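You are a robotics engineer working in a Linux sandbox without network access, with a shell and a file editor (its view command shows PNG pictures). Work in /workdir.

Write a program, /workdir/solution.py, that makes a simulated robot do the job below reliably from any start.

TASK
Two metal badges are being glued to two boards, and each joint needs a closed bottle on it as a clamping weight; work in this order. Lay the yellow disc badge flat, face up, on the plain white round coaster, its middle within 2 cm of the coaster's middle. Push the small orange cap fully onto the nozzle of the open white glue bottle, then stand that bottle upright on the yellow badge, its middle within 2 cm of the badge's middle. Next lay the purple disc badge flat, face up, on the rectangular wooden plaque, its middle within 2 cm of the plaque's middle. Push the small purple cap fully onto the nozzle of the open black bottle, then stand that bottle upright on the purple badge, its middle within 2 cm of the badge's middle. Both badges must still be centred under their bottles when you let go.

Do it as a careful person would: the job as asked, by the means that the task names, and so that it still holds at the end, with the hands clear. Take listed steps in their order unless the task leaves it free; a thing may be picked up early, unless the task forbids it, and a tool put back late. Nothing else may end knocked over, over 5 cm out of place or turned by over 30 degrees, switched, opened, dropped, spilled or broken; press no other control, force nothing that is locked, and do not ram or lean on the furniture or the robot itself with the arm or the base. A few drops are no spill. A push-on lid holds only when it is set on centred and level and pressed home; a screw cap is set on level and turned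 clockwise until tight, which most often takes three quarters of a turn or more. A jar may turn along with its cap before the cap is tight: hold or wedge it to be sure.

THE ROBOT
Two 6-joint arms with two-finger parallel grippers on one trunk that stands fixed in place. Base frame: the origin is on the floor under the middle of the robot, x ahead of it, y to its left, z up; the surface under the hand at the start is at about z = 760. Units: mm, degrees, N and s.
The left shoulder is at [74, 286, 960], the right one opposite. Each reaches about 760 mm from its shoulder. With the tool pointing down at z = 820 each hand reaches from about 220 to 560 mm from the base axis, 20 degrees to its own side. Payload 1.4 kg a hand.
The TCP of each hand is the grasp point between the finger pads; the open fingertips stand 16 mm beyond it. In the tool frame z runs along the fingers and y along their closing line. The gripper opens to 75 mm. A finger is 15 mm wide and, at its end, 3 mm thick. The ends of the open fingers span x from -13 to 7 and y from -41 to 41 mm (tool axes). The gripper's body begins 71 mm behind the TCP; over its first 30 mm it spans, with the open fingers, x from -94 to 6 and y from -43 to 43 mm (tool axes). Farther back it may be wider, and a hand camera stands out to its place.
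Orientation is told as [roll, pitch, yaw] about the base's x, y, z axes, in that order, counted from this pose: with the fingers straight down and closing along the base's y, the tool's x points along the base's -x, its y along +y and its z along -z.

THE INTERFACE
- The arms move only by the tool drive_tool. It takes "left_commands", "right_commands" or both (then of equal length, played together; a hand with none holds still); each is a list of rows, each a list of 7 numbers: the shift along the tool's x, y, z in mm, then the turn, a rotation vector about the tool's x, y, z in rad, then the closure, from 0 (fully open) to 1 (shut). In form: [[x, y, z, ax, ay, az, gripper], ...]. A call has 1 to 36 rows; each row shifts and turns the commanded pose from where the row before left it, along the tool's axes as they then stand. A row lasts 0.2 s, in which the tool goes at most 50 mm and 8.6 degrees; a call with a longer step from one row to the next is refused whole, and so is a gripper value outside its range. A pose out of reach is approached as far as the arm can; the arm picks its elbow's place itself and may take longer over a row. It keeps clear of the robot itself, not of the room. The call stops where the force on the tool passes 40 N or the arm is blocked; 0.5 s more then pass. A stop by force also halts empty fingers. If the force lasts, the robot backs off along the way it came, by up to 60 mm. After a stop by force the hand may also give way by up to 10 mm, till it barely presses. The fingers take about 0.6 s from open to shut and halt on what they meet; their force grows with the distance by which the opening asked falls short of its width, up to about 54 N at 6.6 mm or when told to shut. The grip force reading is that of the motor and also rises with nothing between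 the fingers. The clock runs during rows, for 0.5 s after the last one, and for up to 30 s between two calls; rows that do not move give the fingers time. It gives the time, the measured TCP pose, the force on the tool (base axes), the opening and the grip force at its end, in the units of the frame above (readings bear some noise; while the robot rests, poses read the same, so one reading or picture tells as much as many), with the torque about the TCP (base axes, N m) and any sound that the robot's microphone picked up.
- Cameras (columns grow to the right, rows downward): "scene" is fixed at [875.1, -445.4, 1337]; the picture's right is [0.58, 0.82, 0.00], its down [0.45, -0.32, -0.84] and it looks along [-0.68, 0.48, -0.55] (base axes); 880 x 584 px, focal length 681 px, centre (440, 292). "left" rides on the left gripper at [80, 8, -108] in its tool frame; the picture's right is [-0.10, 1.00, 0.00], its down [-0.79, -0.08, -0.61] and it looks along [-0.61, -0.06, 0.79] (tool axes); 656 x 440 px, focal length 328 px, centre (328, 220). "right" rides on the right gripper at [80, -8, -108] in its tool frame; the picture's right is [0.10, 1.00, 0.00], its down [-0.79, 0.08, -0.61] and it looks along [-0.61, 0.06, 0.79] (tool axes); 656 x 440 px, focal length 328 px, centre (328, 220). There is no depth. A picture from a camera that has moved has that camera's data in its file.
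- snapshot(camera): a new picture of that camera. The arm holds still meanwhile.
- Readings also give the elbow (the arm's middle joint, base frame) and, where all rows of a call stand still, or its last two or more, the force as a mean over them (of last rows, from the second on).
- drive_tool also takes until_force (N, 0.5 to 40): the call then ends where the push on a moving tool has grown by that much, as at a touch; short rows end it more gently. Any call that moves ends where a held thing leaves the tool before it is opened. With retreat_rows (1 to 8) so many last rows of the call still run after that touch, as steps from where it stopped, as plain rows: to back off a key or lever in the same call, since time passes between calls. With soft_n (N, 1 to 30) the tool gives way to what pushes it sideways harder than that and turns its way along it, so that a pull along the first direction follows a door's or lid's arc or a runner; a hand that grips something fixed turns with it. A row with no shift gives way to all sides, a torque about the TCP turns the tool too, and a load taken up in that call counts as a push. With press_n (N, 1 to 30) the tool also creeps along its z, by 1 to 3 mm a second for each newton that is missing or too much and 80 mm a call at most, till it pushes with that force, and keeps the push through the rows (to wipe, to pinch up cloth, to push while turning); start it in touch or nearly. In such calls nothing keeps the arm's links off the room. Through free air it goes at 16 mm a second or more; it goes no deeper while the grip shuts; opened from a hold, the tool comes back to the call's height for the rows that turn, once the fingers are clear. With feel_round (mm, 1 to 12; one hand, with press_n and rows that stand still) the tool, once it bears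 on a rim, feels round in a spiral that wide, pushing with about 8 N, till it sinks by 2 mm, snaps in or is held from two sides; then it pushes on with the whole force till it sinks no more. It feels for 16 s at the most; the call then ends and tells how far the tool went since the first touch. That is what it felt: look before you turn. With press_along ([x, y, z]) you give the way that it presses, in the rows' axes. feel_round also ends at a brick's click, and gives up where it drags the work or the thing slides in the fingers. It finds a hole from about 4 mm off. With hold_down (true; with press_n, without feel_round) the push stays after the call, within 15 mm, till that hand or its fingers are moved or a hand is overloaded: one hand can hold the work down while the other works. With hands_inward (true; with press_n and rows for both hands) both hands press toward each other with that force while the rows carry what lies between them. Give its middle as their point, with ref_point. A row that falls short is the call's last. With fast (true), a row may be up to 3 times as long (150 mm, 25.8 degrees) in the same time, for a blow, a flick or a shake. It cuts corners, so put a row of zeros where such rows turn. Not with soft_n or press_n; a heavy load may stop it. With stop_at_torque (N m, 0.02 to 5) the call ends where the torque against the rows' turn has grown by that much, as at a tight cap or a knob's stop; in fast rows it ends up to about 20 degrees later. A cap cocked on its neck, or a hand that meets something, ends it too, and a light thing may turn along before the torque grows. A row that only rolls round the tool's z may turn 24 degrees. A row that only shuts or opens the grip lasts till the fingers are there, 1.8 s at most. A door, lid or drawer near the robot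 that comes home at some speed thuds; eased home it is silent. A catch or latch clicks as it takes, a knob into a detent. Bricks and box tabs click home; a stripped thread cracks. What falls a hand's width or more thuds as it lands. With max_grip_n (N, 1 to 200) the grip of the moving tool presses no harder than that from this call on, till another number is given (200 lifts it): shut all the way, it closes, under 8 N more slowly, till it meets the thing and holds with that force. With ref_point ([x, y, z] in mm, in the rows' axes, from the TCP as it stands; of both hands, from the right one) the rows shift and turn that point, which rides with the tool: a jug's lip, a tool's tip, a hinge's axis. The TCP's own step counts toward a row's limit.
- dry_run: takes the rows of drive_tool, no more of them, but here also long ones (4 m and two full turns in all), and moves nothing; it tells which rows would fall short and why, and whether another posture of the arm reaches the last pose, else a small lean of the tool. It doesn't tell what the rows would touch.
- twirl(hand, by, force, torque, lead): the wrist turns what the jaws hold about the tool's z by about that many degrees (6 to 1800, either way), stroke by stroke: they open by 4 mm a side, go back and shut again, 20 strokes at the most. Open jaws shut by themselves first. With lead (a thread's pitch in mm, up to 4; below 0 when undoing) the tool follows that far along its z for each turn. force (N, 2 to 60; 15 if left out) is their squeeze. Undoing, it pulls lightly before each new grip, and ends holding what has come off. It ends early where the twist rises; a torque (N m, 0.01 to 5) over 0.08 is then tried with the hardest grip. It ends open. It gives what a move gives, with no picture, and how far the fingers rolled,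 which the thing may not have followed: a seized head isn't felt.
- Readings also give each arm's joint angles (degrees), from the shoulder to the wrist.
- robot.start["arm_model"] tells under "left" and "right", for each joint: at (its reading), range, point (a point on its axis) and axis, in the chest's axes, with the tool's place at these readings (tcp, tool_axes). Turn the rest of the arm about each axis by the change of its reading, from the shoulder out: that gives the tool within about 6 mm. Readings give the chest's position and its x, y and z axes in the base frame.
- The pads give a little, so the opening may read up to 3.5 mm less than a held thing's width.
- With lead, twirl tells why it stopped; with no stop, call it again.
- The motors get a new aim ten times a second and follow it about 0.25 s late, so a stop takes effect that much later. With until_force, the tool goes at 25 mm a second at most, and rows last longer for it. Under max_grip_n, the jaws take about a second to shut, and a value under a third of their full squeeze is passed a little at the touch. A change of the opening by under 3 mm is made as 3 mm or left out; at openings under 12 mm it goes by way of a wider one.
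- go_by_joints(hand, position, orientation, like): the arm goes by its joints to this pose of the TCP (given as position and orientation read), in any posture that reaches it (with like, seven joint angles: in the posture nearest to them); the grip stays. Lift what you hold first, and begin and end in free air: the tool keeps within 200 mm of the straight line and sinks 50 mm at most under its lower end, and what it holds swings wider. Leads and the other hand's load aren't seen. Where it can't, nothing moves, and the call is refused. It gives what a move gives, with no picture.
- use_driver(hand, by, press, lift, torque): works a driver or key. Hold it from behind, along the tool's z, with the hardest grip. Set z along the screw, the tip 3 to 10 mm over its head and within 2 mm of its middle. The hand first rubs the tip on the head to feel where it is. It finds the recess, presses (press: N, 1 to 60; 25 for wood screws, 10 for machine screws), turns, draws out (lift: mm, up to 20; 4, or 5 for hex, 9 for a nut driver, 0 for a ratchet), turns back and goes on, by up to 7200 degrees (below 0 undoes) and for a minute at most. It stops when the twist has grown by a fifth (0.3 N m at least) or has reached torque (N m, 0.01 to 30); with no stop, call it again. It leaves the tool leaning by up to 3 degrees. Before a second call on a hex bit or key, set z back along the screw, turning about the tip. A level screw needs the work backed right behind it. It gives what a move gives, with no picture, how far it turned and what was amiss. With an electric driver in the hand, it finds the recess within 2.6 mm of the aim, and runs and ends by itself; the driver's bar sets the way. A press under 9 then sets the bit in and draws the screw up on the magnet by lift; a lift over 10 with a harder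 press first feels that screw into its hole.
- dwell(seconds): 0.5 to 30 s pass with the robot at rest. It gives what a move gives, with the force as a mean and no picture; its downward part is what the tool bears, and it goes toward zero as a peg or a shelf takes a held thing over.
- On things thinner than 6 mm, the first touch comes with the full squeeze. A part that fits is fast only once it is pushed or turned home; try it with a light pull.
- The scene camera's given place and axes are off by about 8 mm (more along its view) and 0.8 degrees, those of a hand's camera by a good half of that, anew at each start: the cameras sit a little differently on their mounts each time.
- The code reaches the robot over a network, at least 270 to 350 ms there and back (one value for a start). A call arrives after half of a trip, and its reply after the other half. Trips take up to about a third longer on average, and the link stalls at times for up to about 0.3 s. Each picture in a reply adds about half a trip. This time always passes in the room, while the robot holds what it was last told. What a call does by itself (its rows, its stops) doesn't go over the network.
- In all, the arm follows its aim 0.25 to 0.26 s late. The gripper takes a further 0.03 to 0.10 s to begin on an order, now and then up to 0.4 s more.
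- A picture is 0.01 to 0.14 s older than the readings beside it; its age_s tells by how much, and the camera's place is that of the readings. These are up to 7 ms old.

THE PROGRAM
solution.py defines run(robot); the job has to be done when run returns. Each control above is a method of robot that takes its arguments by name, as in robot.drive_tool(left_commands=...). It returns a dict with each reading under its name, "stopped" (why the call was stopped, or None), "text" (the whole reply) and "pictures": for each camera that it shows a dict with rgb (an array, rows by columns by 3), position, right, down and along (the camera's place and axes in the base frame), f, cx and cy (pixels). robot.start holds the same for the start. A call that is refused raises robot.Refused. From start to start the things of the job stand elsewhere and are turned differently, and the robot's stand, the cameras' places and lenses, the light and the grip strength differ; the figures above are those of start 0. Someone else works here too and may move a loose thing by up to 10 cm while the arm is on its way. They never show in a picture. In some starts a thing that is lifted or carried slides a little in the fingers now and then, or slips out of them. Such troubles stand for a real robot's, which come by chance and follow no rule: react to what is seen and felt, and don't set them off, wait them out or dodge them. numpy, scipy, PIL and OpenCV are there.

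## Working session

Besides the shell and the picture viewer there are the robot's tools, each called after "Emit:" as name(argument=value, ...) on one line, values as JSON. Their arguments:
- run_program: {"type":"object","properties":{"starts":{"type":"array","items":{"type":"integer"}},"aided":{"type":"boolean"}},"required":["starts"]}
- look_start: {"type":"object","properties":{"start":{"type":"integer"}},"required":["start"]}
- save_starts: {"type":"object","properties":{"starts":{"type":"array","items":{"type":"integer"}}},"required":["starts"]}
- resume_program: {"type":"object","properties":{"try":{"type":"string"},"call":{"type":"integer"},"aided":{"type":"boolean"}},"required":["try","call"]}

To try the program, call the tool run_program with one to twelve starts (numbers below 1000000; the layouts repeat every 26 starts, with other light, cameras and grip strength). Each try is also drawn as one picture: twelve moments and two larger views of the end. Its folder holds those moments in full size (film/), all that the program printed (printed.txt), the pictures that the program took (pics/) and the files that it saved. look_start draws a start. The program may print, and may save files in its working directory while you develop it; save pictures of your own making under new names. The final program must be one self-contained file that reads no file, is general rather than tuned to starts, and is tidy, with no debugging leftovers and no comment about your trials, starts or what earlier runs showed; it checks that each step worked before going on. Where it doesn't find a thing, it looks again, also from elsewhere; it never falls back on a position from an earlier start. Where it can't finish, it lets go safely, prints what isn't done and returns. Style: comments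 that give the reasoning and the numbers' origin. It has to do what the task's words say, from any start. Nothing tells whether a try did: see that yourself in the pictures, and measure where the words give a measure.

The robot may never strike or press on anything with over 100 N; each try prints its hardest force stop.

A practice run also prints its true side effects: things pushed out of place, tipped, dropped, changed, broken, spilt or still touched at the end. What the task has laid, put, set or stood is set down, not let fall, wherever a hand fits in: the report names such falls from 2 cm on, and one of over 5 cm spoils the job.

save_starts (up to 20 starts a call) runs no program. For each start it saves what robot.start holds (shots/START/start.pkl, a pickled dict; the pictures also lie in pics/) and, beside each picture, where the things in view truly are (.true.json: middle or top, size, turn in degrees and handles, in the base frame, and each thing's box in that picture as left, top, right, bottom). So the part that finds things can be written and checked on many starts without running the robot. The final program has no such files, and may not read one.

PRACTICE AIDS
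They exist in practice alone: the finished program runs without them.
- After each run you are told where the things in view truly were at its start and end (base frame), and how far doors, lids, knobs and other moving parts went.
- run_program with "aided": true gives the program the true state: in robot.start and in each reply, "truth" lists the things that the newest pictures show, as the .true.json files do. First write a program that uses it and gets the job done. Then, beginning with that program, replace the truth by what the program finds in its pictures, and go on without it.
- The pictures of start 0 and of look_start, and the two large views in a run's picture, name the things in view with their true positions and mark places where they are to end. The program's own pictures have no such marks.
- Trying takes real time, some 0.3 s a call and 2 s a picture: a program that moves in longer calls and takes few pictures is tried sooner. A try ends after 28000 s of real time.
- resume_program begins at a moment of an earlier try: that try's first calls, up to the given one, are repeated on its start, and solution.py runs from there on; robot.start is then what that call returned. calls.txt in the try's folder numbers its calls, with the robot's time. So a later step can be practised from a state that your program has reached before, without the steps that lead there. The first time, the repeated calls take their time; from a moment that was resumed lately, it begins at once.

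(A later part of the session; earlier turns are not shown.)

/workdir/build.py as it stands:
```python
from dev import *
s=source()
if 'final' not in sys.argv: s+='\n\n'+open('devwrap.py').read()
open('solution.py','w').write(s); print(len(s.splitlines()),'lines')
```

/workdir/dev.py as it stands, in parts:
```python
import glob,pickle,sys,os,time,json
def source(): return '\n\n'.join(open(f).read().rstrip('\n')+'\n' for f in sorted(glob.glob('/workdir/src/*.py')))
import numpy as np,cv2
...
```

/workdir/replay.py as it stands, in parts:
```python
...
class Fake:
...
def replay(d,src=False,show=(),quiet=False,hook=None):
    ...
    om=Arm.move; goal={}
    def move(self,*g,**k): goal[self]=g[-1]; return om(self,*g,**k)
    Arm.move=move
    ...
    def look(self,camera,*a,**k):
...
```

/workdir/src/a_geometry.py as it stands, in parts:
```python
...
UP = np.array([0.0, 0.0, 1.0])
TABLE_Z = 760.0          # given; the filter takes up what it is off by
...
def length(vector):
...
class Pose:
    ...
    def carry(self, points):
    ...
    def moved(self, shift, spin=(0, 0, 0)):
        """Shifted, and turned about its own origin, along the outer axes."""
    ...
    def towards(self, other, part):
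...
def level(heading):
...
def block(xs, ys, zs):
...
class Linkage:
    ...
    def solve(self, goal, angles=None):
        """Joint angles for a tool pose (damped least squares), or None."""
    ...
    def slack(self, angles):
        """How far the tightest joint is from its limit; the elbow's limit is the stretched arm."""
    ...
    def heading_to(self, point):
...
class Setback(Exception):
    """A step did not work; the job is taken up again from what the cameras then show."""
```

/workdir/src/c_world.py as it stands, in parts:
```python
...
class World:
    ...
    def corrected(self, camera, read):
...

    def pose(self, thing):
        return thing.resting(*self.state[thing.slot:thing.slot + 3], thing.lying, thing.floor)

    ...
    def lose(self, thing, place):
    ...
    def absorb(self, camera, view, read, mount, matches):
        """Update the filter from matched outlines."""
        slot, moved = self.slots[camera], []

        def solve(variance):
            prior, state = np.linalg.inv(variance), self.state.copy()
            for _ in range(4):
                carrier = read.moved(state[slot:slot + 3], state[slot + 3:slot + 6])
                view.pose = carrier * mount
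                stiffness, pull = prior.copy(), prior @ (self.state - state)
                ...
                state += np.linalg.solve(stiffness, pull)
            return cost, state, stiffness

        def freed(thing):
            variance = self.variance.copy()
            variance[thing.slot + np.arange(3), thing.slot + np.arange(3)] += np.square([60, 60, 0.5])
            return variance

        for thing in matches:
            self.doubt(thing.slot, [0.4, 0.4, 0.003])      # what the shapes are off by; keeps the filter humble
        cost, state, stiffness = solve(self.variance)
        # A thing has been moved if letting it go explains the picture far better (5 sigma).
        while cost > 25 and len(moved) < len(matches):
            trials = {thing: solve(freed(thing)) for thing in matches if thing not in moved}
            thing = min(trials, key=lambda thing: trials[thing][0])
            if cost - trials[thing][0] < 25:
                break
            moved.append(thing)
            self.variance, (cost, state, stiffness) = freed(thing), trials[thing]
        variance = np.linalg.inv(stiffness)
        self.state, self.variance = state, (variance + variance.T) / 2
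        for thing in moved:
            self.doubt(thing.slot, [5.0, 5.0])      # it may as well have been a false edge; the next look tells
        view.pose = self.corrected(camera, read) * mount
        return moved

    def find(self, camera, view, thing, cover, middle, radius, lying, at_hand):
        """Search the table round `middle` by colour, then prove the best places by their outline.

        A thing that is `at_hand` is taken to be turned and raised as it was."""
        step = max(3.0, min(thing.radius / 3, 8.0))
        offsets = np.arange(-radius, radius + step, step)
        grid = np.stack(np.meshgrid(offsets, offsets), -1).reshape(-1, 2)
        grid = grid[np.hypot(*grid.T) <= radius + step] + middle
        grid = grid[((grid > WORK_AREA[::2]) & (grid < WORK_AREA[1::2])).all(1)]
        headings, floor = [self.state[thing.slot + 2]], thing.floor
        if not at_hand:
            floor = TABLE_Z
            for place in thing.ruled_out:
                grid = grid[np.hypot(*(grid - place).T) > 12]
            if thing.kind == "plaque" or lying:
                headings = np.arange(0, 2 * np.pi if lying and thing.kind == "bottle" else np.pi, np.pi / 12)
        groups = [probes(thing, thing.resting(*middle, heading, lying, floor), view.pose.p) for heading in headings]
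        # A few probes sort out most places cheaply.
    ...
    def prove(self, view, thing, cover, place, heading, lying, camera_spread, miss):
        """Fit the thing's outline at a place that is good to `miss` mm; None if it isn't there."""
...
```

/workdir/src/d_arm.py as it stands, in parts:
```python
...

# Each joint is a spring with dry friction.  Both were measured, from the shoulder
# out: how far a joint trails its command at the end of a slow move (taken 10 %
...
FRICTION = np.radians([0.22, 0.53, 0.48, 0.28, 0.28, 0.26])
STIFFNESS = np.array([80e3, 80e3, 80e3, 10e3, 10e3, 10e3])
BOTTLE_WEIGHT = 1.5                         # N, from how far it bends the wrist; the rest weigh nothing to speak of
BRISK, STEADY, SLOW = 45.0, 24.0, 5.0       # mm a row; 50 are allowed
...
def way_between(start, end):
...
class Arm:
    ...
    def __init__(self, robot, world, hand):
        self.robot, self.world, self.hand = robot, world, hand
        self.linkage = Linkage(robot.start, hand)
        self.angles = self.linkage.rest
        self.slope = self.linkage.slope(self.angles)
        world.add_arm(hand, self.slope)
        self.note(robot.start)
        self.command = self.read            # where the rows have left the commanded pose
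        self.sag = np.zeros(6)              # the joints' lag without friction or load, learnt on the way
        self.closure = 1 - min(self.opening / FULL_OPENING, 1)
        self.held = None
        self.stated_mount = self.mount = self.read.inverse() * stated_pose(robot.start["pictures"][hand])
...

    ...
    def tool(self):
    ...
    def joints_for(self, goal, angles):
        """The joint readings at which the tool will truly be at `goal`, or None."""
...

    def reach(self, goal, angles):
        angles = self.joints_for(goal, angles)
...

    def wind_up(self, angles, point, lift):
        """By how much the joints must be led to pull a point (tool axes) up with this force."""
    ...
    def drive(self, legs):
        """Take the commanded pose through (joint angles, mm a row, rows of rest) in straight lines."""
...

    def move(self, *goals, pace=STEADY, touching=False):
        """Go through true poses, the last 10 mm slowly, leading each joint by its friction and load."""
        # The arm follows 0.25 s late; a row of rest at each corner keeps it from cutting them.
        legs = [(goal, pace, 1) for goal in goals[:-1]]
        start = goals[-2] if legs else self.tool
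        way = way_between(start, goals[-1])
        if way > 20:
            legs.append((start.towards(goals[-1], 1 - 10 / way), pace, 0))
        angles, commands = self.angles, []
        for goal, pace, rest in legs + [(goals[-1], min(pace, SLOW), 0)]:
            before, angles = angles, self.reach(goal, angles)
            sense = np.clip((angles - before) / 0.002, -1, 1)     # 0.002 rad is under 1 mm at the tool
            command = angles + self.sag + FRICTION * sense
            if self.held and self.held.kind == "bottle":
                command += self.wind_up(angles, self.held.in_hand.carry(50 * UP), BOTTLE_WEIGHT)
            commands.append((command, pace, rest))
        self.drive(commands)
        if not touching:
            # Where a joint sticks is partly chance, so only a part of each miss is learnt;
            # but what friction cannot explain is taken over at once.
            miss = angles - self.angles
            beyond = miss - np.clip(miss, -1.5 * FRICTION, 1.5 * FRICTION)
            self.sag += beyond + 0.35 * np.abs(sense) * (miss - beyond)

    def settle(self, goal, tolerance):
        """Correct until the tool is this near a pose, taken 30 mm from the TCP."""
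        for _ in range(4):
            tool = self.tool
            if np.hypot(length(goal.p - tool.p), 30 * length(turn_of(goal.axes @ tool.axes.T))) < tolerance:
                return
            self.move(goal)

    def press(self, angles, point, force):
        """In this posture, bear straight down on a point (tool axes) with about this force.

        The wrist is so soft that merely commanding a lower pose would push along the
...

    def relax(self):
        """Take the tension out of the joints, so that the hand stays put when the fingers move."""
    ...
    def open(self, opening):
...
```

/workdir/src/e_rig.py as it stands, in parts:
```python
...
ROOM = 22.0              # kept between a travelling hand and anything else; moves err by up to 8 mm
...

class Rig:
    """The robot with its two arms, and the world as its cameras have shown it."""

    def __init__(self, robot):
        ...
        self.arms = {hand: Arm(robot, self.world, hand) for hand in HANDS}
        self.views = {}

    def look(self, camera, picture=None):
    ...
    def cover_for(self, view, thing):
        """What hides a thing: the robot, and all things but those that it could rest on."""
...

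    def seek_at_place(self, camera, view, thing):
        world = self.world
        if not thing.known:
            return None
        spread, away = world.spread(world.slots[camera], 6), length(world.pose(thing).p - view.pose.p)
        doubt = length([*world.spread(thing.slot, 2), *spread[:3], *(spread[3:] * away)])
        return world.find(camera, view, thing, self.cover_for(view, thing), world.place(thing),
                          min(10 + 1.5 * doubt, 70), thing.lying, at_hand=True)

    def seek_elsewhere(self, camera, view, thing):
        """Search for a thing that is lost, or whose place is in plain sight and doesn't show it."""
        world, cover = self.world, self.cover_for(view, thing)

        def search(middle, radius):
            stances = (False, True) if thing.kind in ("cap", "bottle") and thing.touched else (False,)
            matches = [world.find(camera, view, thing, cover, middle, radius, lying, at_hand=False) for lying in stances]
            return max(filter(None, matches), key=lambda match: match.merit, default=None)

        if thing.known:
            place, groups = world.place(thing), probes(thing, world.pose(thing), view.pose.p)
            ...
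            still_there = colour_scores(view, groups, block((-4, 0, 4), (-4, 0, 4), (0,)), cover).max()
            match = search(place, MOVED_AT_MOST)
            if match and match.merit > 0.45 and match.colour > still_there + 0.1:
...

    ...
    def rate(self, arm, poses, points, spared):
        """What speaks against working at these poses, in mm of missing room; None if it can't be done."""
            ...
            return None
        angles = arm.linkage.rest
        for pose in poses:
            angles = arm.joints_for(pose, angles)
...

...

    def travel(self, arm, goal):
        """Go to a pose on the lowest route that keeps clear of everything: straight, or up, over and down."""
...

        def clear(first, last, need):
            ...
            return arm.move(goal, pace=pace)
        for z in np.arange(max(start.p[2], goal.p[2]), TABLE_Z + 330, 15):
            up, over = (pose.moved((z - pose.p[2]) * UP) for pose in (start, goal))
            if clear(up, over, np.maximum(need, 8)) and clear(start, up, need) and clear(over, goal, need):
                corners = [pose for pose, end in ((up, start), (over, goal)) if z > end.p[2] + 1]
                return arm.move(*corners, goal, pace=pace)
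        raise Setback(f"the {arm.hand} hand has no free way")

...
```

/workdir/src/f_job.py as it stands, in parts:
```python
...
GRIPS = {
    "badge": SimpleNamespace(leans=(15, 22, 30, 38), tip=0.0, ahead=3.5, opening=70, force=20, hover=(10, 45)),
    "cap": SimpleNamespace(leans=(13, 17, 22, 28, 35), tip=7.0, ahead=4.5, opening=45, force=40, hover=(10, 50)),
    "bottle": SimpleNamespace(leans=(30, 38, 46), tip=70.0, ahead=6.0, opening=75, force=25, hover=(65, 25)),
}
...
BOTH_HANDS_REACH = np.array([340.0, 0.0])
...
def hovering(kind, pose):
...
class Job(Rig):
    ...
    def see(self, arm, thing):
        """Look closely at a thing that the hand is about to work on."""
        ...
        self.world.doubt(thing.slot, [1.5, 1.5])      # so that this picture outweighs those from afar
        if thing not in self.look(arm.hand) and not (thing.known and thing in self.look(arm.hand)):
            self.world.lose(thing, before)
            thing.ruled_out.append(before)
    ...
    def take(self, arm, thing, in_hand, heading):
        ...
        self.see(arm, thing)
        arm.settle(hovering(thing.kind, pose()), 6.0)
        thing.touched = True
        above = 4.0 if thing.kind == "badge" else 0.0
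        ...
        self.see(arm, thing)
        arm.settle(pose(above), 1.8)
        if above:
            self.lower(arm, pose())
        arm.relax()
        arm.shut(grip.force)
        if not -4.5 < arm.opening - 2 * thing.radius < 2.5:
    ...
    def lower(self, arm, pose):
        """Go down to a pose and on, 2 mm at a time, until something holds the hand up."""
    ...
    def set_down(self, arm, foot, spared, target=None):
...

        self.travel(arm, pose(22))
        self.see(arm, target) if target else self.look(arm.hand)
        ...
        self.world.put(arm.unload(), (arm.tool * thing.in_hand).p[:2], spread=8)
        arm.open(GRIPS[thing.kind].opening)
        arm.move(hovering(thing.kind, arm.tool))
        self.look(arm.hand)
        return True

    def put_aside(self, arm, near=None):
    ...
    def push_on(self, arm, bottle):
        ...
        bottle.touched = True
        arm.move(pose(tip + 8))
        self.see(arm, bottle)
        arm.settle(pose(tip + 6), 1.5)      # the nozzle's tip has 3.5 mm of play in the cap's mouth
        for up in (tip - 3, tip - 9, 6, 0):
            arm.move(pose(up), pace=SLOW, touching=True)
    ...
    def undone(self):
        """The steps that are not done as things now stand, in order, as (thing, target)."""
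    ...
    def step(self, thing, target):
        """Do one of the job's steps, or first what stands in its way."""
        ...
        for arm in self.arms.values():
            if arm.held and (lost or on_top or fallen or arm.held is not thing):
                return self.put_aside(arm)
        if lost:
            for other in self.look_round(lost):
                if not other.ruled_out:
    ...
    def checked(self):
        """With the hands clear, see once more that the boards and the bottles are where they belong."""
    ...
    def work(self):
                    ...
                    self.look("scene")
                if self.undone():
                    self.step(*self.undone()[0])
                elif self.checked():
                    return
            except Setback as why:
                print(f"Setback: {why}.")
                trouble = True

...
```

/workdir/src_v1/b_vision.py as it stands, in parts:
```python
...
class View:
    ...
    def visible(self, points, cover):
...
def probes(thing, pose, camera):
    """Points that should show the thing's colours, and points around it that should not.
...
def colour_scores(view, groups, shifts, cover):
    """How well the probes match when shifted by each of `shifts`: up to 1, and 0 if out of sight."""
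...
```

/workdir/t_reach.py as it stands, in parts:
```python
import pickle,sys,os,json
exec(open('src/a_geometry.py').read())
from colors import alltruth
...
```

```bash
cd /workdir && sed -i '/^import matplotlib/,$d' t_lag2.py && cat > t_lag3.py <<'E'
import numpy as np
A=np.load('lags.npy')
for j in range(6):
    m=(np.abs(A[:,4+j])>1.0)&(A[:,3]<80)&(np.abs(A[:,2])>12) if j in(1,2,3) else np.abs(A[:,4+j])>0.8
    for sg in (1,-1):
        out=[]
        for lo,hi in ((200,370),(370,450),(450,620)):
            for st in np.unique(A[:,0]):
                k=m&(A[:,4+j]*sg>0)&(A[:,1]>lo)&(A[:,1]<hi)&(A[:,0]==st)
                if k.sum(): out.append('r%d s%d n%d %.2f±%.2f'%(A[k,1].mean(),st,k.sum(),A[k,10+j].mean(),A[k,10+j].std()))
        print('j',j+1,sg,' | '.join(out))
E
python3 t_lag3.py
```

```text
j 1 1 r351 s1 n9 0.46±0.08 | r332 s4 n1 0.31±0.00 | r407 s1 n1 0.23±0.00 | r416 s4 n1 0.44±0.00 | r446 s38 n2 0.17±0.05 | r501 s1 n2 0.10±0.00 | r461 s4 n1 0.33±0.00 | r558 s38 n1 0.39±0.00
j 1 -1 r249 s1 n11 0.15±0.20 | r267 s4 n4 -0.32±0.11 | r249 s38 n2 -0.22±0.19 | r392 s4 n3 -0.06±0.07 | r485 s1 n1 -0.09±0.00 | r455 s4 n1 -0.16±0.00
j 2 1 r327 s4 n3 0.43±0.07 | r416 s1 n10 0.75±0.13 | r403 s4 n5 0.58±0.12 | r492 s1 n2 0.89±0.15 | r463 s4 n2 0.72±0.05 | r511 s38 n2 0.88±0.18
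j 2 -1 r353 s1 n9 -0.29±0.15 | r337 s4 n5 -0.30±0.46 | r407 s1 n3 -0.45±0.29 | r406 s4 n6 -0.89±0.14 | r499 s1 n2 -0.87±0.03 | r466 s4 n1 -0.96±0.00 | r520 s38 n3 -0.88±0.20
j 3 1 r353 s1 n9 0.15±0.26 | r332 s4 n5 0.49±0.26 | r400 s1 n2 0.11±0.41 | r402 s4 n3 0.35±0.34 | r503 s1 n2 -0.21±0.19 | r454 s4 n1 0.13±0.00 | r559 s38 n2 0.11±0.06
j 3 -1 r334 s4 n2 -0.57±0.02 | r416 s1 n11 -0.71±0.21 | r393 s4 n5 -0.35±0.34 | r486 s1 n3 -0.57±0.17 | r466 s4 n1 -0.25±0.00 | r510 s38 n2 -0.12±0.00
j 4 1 r353 s1 n9 0.38±0.25 | r334 s4 n2 0.40±0.07 | r421 s1 n1 0.47±0.00 | r409 s4 n5 0.13±0.29 | r492 s1 n3 0.20±0.12 | r466 s4 n1 0.16±0.00 | r531 s38 n4 0.10±0.16
j 4 -1 r326 s4 n5 -0.35±0.23 | r416 s1 n11 -0.15±0.26 | r403 s4 n5 -0.36±0.14 | r501 s1 n3 0.00±0.23 | r463 s4 n2 -0.15±0.14 | r535 s38 n4 -0.11±0.29
j 5 1 r324 s4 n2 -0.29±0.14 | r427 s4 n1 0.36±0.00 | r518 s1 n1 0.22±0.00 | r461 s4 n1 0.25±0.00 | r557 s38 n1 0.21±0.00
j 5 -1 r317 s1 n3 0.19±0.37 | r249 s4 n1 -0.24±0.00 | r407 s1 n1 0.05±0.00 | r402 s4 n3 -0.17±0.09 | r446 s38 n2 -0.02±0.28 | r455 s4 n1 -0.14±0.00 | r558 s38 n1 -0.12±0.00
j 6 1 r349 s1 n1 -0.36±0.00 | r332 s4 n1 -0.25±0.00 | r407 s1 n1 -0.09±0.00 | r427 s4 n1 0.43±0.00 | r446 s38 n2 0.32±0.10 | r518 s1 n1 0.33±0.00 | r461 s4 n1 0.12±0.00 | r557 s38 n1 0.23±0.00
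j 6 -1 r251 s1 n1 -0.23±0.00 | r283 s4 n2 -0.29±0.11 | r245 s38 n1 0.02±0.00 | r405 s4 n2 -0.11±0.14 | r455 s4 n1 -0.06±0.00 | r558 s38 n1 -0.24±0.00
```

```bash
cd /workdir && python3 - <<'E'
import numpy as np
np.set_printoptions(precision=2,suppress=True)
A=np.load('lags.npy')
for st in (4,1,38):
    B=A[A[:,0]==st]
    for k in range(0,len(B),20): print(st,k,np.median(B[k:k+20,10:],0))
import pickle
L=pickle.load(open('runs/010_start1/log.pkl','rb'))
print(L[3][1]['left_commands'][:2]); print([ (i,l[2]['text'].split('\n')[-1][:150]) for i,l in enumerate(L) if l[0]=='drive_tool' and not l[2]['text'].split('\n')[-1].startswith('chest')][:10])
E
```

```text
4 0 [ 0.    0.28 -0.09  0.15  0.05  0.12]
4 20 [ 0.15  0.11  0.03 -0.08  0.05 -0.04]
4 40 [ 0.1   0.94  0.25  0.11 -0.16  0.03]
4 60 [-0.04  0.34 -0.13  0.03  0.01 -0.04]
4 80 [ 0.    0.03 -0.03 -0.01 -0.05 -0.  ]
4 100 [0.08 0.6  0.74 0.17 0.06 0.19]
4 120 [-0.14  0.08  0.03 -0.21 -0.07 -0.22]
1 0 [ 0.02  0.11 -0.24 -0.02 -0.05  0.04]
1 20 [ 0.01  0.34 -0.48  0.44  0.02 -0.05]
1 40 [ 0.13  0.2  -0.39  0.06  0.19 -0.04]
1 60 [ 0.16  0.21 -0.43 -0.    0.25 -0.07]
1 80 [ 0.25  0.21 -0.19 -0.05  0.39 -0.07]
1 100 [ 0.32  0.22 -0.25 -0.1   0.32  0.04]
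38 0 [-0.06  0.55 -0.43  0.07  0.02  0.03]
38 20 [ 0.07  0.06 -0.13  0.09  0.01  0.04]
[[-20.495281614642835, -33.080201015248804, 21.411588908483168, 0.007837430340579906, -0.0248853853133271, 0.06172667081426917, 0.06666666666666665], [-21.94947077522204, -31.598784143465366, 22.19346707031184, 0.007837430340579906, -0.024885385313327093, 0.061726670814269156, 0.06666666666666665]]
[(49, 'heard: snap')]
```

```bash
cd /workdir && cat > ed.py <<'E'
def sub(f,old,new,cnt=1):
    f='/workdir/src/'+{'a':'a_geometry','b':'b_vision','c':'c_world','d':'d_arm','e':'e_rig','f':'f_job'}[f]+'.py'
    s=open(f).read(); assert old in s,(f,old); open(f,'w').write(s.replace(old,new,cnt))
def between(f,start,end,new):
    f='/workdir/src/'+{'a':'a_geometry','b':'b_vision','c':'c_world','d':'d_arm','e':'e_rig','f':'f_job'}[f]+'.py'
    s=open(f).read(); i=s.index(start); j=s.index(end,i) if end else len(s); open(f,'w').write(s[:i]+new+s[j:])
E
python3 - <<'E'
from ed import *
between('d','# Each joint is a spring','STIFFNESS =','''# Each joint is a spring with dry friction.  Both were measured, from the shoulder out: how
# far a joint trails its command at the end of a slow move, and its stiffness in N mm per rad.
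# The second joint bears the arm, so its friction grows with the hand's distance from the shoulder.
FRICTION = np.radians([0.22, 0.0, 0.35, 0.22, 0.25, 0.25])
FRICTION_PER_MM = np.radians([0, 0.0017, 0, 0, 0, 0])
''')
sub('d','''        self.sag = np.zeros(6)              # the joints' lag without friction or load, learnt on the way
''','''        self.sag = np.zeros(6)              # the joints' mean lag, learnt slowly on the way
        self.aim_off = np.zeros(3)          # makes up for what the last descents have missed by
''')
between('d','    def move(self','    def press(','''    def move(self, *goals, pace=STEADY, touching=False):
        """Go through true poses, the last 10 mm slowly, leading each joint by its friction and load."""
        # The arm follows 0.25 s late; a row of rest at each corner keeps it from cutting them.
        legs = [(goal, pace, 1) for goal in goals[:-1]]
        start, end = goals[-2] if legs else self.tool, goals[-1]
        way = way_between(start, end)
        descent = start.p[2] - end.p[2] > 0.3 * way
        if descent:
            end = end.moved(self.aim_off)
        if way > 20:
            legs.append((start.towards(end, 1 - 10 / way), pace, 0))
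        angles, commands = self.angles, []
        for goal, pace, rest in legs + [(end, min(pace, SLOW), 0)]:
            before, angles = angles, self.reach(goal, angles)
            friction = FRICTION + FRICTION_PER_MM * length((goal.p - self.linkage.points[0])[:2])
            sense = np.clip((angles - before) / 0.002, -1, 1)     # 0.002 rad is under 1 mm at the tool
            command = angles + self.sag + friction * sense
            if self.held and self.held.kind == "bottle":
                command += self.wind_up(angles, self.held.in_hand.carry(50 * UP), BOTTLE_WEIGHT)
            commands.append((command, pace, rest))
        self.drive(commands)
        # Where a joint sticks is partly chance, so only a part of each miss is learnt.
        if descent and not touching and way < 100:
            self.aim_off = np.clip(self.aim_off + 0.6 * (goals[-1].p - self.tool.p), -10, 10)
        elif not descent:
            self.sag += 0.15 * (angles - self.angles)

    def settle(self, goal, tolerance):
        """Until the TCP is this near its goal, come down on it anew: like descents miss alike."""
        for _ in range(4):
            if length(goal.p - self.tool.p) < tolerance:
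                return
            self.move(goal.moved(8 * UP), goal)

''')
sub('d','''    def reach(self, goal, angles):''','''    def elbow_at(self, goal):
        """The elbow's bend at a pose, or None if that is out of comfortable reach."""
        angles = self.joints_for(goal, self.linkage.rest)
        # Near a limit there is no room left for leading the joints; a stretched arm follows poorly.
        if angles is None or self.linkage.slack(angles) < np.radians(4) or angles[2] < np.radians(22):
            return None
        return angles[2]

    def drawn_in(self, pose):
        """A pose, drawn towards the shoulder as far as it takes to reach it; None if that doesn't help."""
        poses = (pose.moved(-pull * level(self.linkage.heading_to(pose.p))) for pull in range(0, 200, 20))
        return next((pose for pose in poses if self.elbow_at(pose)), None)

    def reach(self, goal, angles):''')
between('c','        for thing in matches:\n            self.doubt(thing.slot, [0.4','        view.pose = self.corrected(camera, read) * mount','''        for thing in matches:
            self.doubt(thing.slot, [0.4, 0.4, 0.003])      # what the shapes are off by; keeps the filter humble
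        cost, state, stiffness = solve(self.variance)
        # A thing has been moved if letting it go explains the picture far better (5 sigma).
        # But an outline that is seen only in part has more likely caught on a false edge.
        while cost > 25 and len(moved) < len(matches):
            costs = {thing: solve(freed(thing))[0] for thing in matches if thing not in moved}
            thing = min(costs, key=costs.get)
            if cost - costs[thing] < 25:
                break
            if matches[thing].seen * matches[thing].support > 0.65:
                moved.append(thing)
                self.variance = freed(thing)
            else:
                del matches[thing]
            cost, state, stiffness = solve(self.variance)
        variance = np.linalg.inv(stiffness)
        self.state, self.variance = state, (variance + variance.T) / 2
''')
sub('c','"""Update the filter from matched outlines."""','"""Update the filter from matched outlines, dropping from `matches` those that it doesn\'t believe."""')
between('e','    def seek_at_place','    def seek_elsewhere','''    def seek_at_place(self, camera, view, thing):
        if not thing.known:
            return None
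        world, cover, place = self.world, self.cover_for(view, thing), self.world.place(thing)
        spread, away = world.spread(world.slots[camera], 6), length(world.pose(thing).p - view.pose.p)
        doubt = length([*world.spread(thing.slot, 2), *spread[:3], *(spread[3:] * away)])
        first = doubt < 8 and world.prove(view, thing, cover, place, world.heading(thing), thing.lying, spread, doubt)
        if first and first.support > 0.85:
            return first
        return best_of(first, world.find(camera, view, thing, cover, place, min(10 + 1.5 * doubt, 70), thing.lying, True))

    def presence(self, view, thing):
        """Which share of a thing should be in sight, and how well its place shows its colours."""
        cover, groups = self.cover_for(view, thing), probes(thing, self.world.pose(thing), view.pose.p)
        inner = np.vstack([points for _, points, inside in groups if inside])
        shifts = block((-4, 0, 4), (-4, 0, 4), (0,))
        return view.visible(inner, cover)[1].mean(), colour_scores(view, groups, shifts, cover).max()

''')
between('e','            matches = [world.find(camera, view, thing, cover, middle, radius, lying, at_hand=False)','            match = search(place, MOVED','''            return best_of(*(world.find(camera, view, thing, cover, middle, radius, lying, False) for lying in stances))

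        if thing.known:
            place, (in_sight, still_there) = world.place(thing), self.presence(view, thing)
            if in_sight < 0.6:
                return None
''')
sub('e','''class Rig:''','''def best_of(*matches):
    return max(filter(None, matches), key=lambda match: match.merit, default=None)


class Rig:''')
sub('c','''    def pose(self, thing):''','''    def heading(self, thing):
        return self.state[thing.slot + 2]

    def pose(self, thing):''')
sub('c','headings, floor = [self.state[thing.slot + 2]], thing.floor','headings, floor = [self.heading(thing)], thing.floor')
between('e','        angles = arm.linkage.rest\n        for pose in poses:','    def travel(','''        bends = [arm.elbow_at(pose) for pose in poses]
        return max(0, ROOM - room) + 20 * max(0, np.radians(50) - min(bends)) if all(bends) else None

    def best_heading(self, arm, spot, poses_for, points, spared):
        """(cost, heading) of the best way for an arm to face a spot, or None."""
        # Straight from the shoulder is best, unless that has failed twice in a row.
        liked = (0, 0, 24, -24)[self.setbacks % 4]
        best = None
        for swing in sorted((0, 12, -12, 24, -24, 36, -36, 50, -50, 65, -65, 80, -80), key=lambda a: abs(a - liked)):
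            price = abs(swing - liked) / 6
            if best and best[0] < price:
                break
            heading = arm.linkage.heading_to(spot) + np.radians(swing)
            cost = self.rate(arm, poses_for(heading), points, spared)
            if cost is not None and (best is None or cost + price < best[0]):
                best = (cost + price, heading)
        return best

''')
sub('e','''        self.views = {}
''','''        self.views = {}         # the latest of each camera
        self.setbacks = 0       # in a row
''')
between('e','        for z in np.arange(max(start.p[2], goal.p[2])','        raise Setback(f"the {arm.hand} hand has no free','''        for z in np.arange(max(start.p[2], goal.p[2]), TABLE_Z + 330, 15):
            up, over = (end if z < end.p[2] + 1 else arm.drawn_in(end.moved((z - end.p[2]) * UP)) for end in (start, goal))
            if up and over and clear(up, over, np.maximum(need, 8)) and clear(start, up, need) and clear(over, goal, need):
                return arm.move(*(corner for corner in (up, over) if corner not in (start, goal)), goal, pace=pace)
''')
between('f','        if thing not in self.look(arm.hand) and not','            self.world.lose(thing, before)','''        found = thing in self.look(arm.hand) or (thing.known and thing in self.look(arm.hand))
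        # Where its outline has failed to show twice, its colour at the known place has to do.
        if not found and not (thing.known and self.setbacks > 1 and self.presence(self.views[arm.hand], thing)[1] > 0.4):
''')
sub('f','''        arm.settle(hovering(thing.kind, pose()), 6.0)
''','''        arm.settle(hovering(thing.kind, pose()), 7.0)
''')
sub('f','arm.settle(pose(above), 1.8)','arm.settle(pose(above), 2.0 if thing.kind == "cap" else 3.0)')
between('f','        self.travel(arm, pose(22))','        self.lower(arm, pose())\n        arm.relax()\n        self.world.put','''        self.travel(arm, pose(36 if thing.kind == "bottle" else 22))      # a bottle hides more of what is below it
        self.see(arm, target) if target else self.look(arm.hand)
        arm.move(pose(7))
        self.look(arm.hand)
        arm.settle(pose(7), 3.5)
''')
sub('f','''        arm.open(GRIPS[thing.kind].opening)
        arm.move(hovering(thing.kind, arm.tool))
        self.look(arm.hand)
        return True''','''        # Beside a badge the fingertips all but touch the board, and opening wide would drag it along.
        arm.open(arm.opening + 8 if thing.kind == "badge" else GRIPS[thing.kind].opening)
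        arm.move(hovering(thing.kind, arm.tool))
        self.look(arm.hand)
        return True''')
sub('f','''        arm.move(pose(tip + 8))
        self.see(arm, bottle)
        arm.settle(pose(tip + 6), 1.5)      # the nozzle's tip has 3.5 mm of play in the cap's mouth
''','''        arm.move(pose(tip + 7))
        self.see(arm, bottle)
        arm.settle(pose(tip + 7), 1.8)      # the nozzle's tip has 3.5 mm of play in the cap's mouth
''')
sub('f','''            if arm.held and (lost or on_top or fallen or arm.held is not thing):
                return self.put_aside(arm)''','''            if arm.held and (lost or on_top or fallen or arm.held is not thing):
                return self.put_aside(arm)
            if arm.held and self.setbacks > 2:      # a new grip may do better
                return self.put_aside(arm, BOTH_HANDS_REACH)''')
sub('f','''                if self.undone():
                    self.step(*self.undone()[0])
                elif self.checked():
                    return
            except Setback as why:
                print(f"Setback: {why}.")
                trouble = True''','''                due = self.undone()
                if due:
                    self.step(*due[0])
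                    if len(self.undone()) < len(due):
                        self.setbacks = 0
                elif self.checked():
                    return
            except Setback as why:
                print(f"Setback: {why}.")
                trouble, self.setbacks = True, self.setbacks + 1''')
sub('f','arm.held and self.setbacks > 2:','arm.held and self.setbacks % 3 == 2:')
E
python3 t_survey.py 2>&1 | grep -v "unknown \[\] {}" ; python3 build.py
```

```text
33 True [8, 7, 7] off [-5.6 -5.3] unknown [] {'black bottle': [3.0, 1.0]} 1.0s
38 True [7, 3, 4] off [4.1 4. ] unknown ['white bottle'] {} 0.6s
1477 lines
```

Emit:
run_program(starts=[1,38,5], aided=true)

```text
start 1: the program ran to its end; ended at 305 s after 207 calls; force stops 0; side effects: none; picture: runs/011_start1/film.png
truly, at the start (base frame, mm): badge blank middle [460.0, 170.0, 763.0], turned -90.0 degrees; blank coaster middle [550.0, 130.0, 762.0], turned -90.0 degrees; glue bottle middle [550.0, 250.0, 832.0], turned -90.0 degrees; badge blank middle [450.0, -120.0, 763.0], turned -90.0 degrees; wooden plaque middle [550.0, -70.0, 767.0], turned -90.0 degrees; resin bottle middle [550.0, -210.0, 832.0], turned -90.0 degrees; glue bottle cap middle [450.0, -10.0, 773.0], turned -90.0 degrees; resin bottle cap middle [450.0, 70.0, 773.0], turned -90.0 degrees; mailer box middle [550.0, 630.0, 790.0], turned -90.0 degrees; mailer lid middle [658.0, 630.0, 913.0], turned to 105.0 degrees (shut 0.0, open 115.0)
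truly, at the end (base frame, mm): badge blank middle [551.0, 129.0, 767.0], turned -79.0 degrees; blank coaster middle [550.0, 130.0, 762.0], turned -90.0 degrees; glue bottle middle [550.0, 127.0, 842.0], turned -80.0 degrees; wooden plaque middle [550.0, -70.0, 767.0], turned -90.0 degrees; resin bottle middle [550.0, -72.0, 852.0], turned -51.0 degrees; glue bottle cap middle [550.0, 127.0, 905.0], turned -47.0 degrees; resin bottle cap middle [550.0, -72.0, 916.0], turned -83.0 degrees
truly, parts that move: mailer lid turns from 0 (shut) to 115 (open) degrees: 105 at the start, 105 to 105 on the way, 105 at the end; flamingo pencil pouch zip slider slides from 0 (shut) to 209 (open) mm: 0 at the start, 0 to 0 on the way, 0 at the end; flamingo pencil pouch flap turns from 0 (shut) to 40 (open) degrees: -0 at the start, -0 to -0 on the way, -0 at the end
Bringing the yellow badge to the coaster.
Bringing the orange cap to the white bottle.
Bringing the white bottle to the yellow badge.
Setback: the yellow badge is not where it was.
Bringing the white bottle to the yellow badge.
Setback: the yellow badge is not where it was.
Bringing the white bottle to the yellow badge.
Bringing the purple badge to the plaque.
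Setback: the purple badge has been moved.
Bringing the purple badge to the plaque.
Bringing the purple cap to the black bottle.
Bringing the black bottle to the purple badge.
Setback: the purple badge is not where it was.
Bringing the black bottle to the purple badge.
Setback: the purple badge is not where it was.
Bringing the black bottle to the purple badge.
Done: both badges are centred on their boards, each under its closed bottle.

start 38: the program ran to its end; ended at 304 s after 190 calls; force stops 0; side effects: none; picture: runs/011_start38/film.png
truly, at the start (base frame, mm): badge blank middle [460.0, 70.0, 763.0], turned -90.0 degrees; blank coaster middle [550.0, 30.0, 762.0], turned -90.0 degrees; glue bottle middle [550.0, 150.0, 832.0], turned -90.0 degrees; badge blank middle [450.0, -220.0, 763.0], turned -90.0 degrees; wooden plaque middle [550.0, -170.0, 767.0], turned -90.0 degrees; resin bottle middle [550.0, -310.0, 832.0], turned -90.0 degrees; glue bottle cap middle [450.0, -110.0, 773.0], turned -90.0 degrees; resin bottle cap middle [450.0, -30.0, 773.0], turned -90.0 degrees; mailer box middle [550.0, 530.0, 790.0], turned -90.0 degrees; mailer lid middle [658.0, 530.0, 913.0], turned to 105.0 degrees (shut 0.0, open 115.0)
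truly, at the end (base frame, mm): badge blank middle [553.0, 30.0, 767.0], turned -77.0 degrees; blank coaster middle [550.0, 30.0, 762.0], turned -90.0 degrees; glue bottle middle [554.0, 31.0, 842.0], turned -101.0 degrees; badge blank middle [550.0, -169.0, 777.0], turned -95.0 degrees; wooden plaque middle [550.0, -170.0, 767.0], turned -90.0 degrees; resin bottle middle [550.0, -168.0, 852.0], turned -50.0 degrees; resin bottle cap middle [550.0, -168.0, 916.0], turned -86.0 degrees
truly, parts that move: mailer lid turns from 0 (shut) to 115 (open) degrees: 105 at the start, 105 to 105 on the way, 105 at the end; flamingo pencil pouch zip slider slides from 0 (shut) to 209 (open) mm: 0 at the start, 0 to 0 on the way, 0 at the end; flamingo pencil pouch flap turns from 0 (shut) to 40 (open) degrees: -0 at the start, -0 to -0 on the way, -0 at the end
Bringing the yellow badge to the coaster.
Bringing the orange cap to the white bottle.
Bringing the white bottle to the yellow badge.
Bringing the purple badge to the plaque.
Setback: the purple badge has been moved.
Bringing the purple badge to the plaque.
Bringing the purple cap to the black bottle.
Bringing the black bottle to the purple badge.
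Setback: the purple badge is not where it was.
Bringing the black bottle to the purple badge.
Setback: the purple badge is not where it was.
Bringing the black bottle to the purple badge.
Done: both badges are centred on their boards, each under its closed bottle.

start 5: the program ran to its end; ended at 251 s after 171 calls; force stops 0; side effects: none; picture: runs/011_start5/film.png
truly, at the start (base frame, mm): badge blank middle [360.0, 120.0, 763.0], turned -90.0 degrees; blank coaster middle [450.0, 80.0, 762.0], turned -90.0 degrees; glue bottle middle [450.0, 200.0, 832.0], turned -90.0 degrees; badge blank middle [350.0, -170.0, 763.0], turned -90.0 degrees; wooden plaque middle [450.0, -120.0, 767.0], turned -90.0 degrees; resin bottle middle [450.0, -260.0, 832.0], turned -90.0 degrees; glue bottle cap middle [350.0, -60.0, 773.0], turned -90.0 degrees; resin bottle cap middle [350.0, 20.0, 773.0], turned -90.0 degrees; order card middle [570.0, 310.0, 760.0], turned -86.0 degrees; flamingo pencil pouch flap middle [640.0, -228.0, 773.0], turned to -0.0 degrees (shut 0.0, open 40.0); toy brick box middle [659.0, -52.0, 775.0], turned -170.0 degrees; square highlighter middle [681.0, -100.0, 767.0], turned 87.0 degrees
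truly, at the end (base frame, mm): badge blank middle [450.0, 81.0, 767.0], turned -89.0 degrees; blank coaster middle [450.0, 80.0, 762.0], turned -90.0 degrees; glue bottle middle [450.0, 81.0, 842.0], turned -104.0 degrees; badge blank middle [450.0, -119.0, 777.0], turned -89.0 degrees; wooden plaque middle [450.0, -120.0, 767.0], turned -90.0 degrees; resin bottle middle [451.0, -120.0, 852.0], turned -50.0 degrees; resin bottle cap middle [451.0, -120.0, 916.0], turned -88.0 degrees; mailer box middle [450.0, 580.0, 790.0], turned -90.0 degrees; mailer lid middle [558.0, 580.0, 913.0], turned to 105.0 degrees (shut 0.0, open 115.0); glue bottle cap middle [450.0, 81.0, 905.0], turned -68.0 degrees; order card middle [570.0, 310.0, 760.0], turned -86.0 degrees; eraser middle [620.0, 450.0, 766.0], turned -70.0 degrees
truly, parts that move: flamingo pencil pouch flap turns from 0 (shut) to 40 (open) degrees: -0 at the start, -0 to -0 on the way, -0 at the end; flamingo pencil pouch zip slider slides from 0 (shut) to 209 (open) mm: 0 at the start, 0 to 0 on the way, 0 at the end; mailer lid turns from 0 (shut) to 115 (open) degrees: 105 at the start, 105 to 105 on the way, 105 at the end
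Bringing the yellow badge to the coaster.
Bringing the orange cap to the white bottle.
Bringing the white bottle to the yellow badge.
Bringing the purple badge to the plaque.
Bringing the purple cap to the black bottle.
Bringing the black bottle to the purple badge.
Setback: the purple badge is not where it was.
Bringing the black bottle to the purple badge.
Setback: the purple badge is not where it was.
Bringing the black bottle to the purple badge.
Done: both badges are centred on their boards, each under its closed bottle.
```

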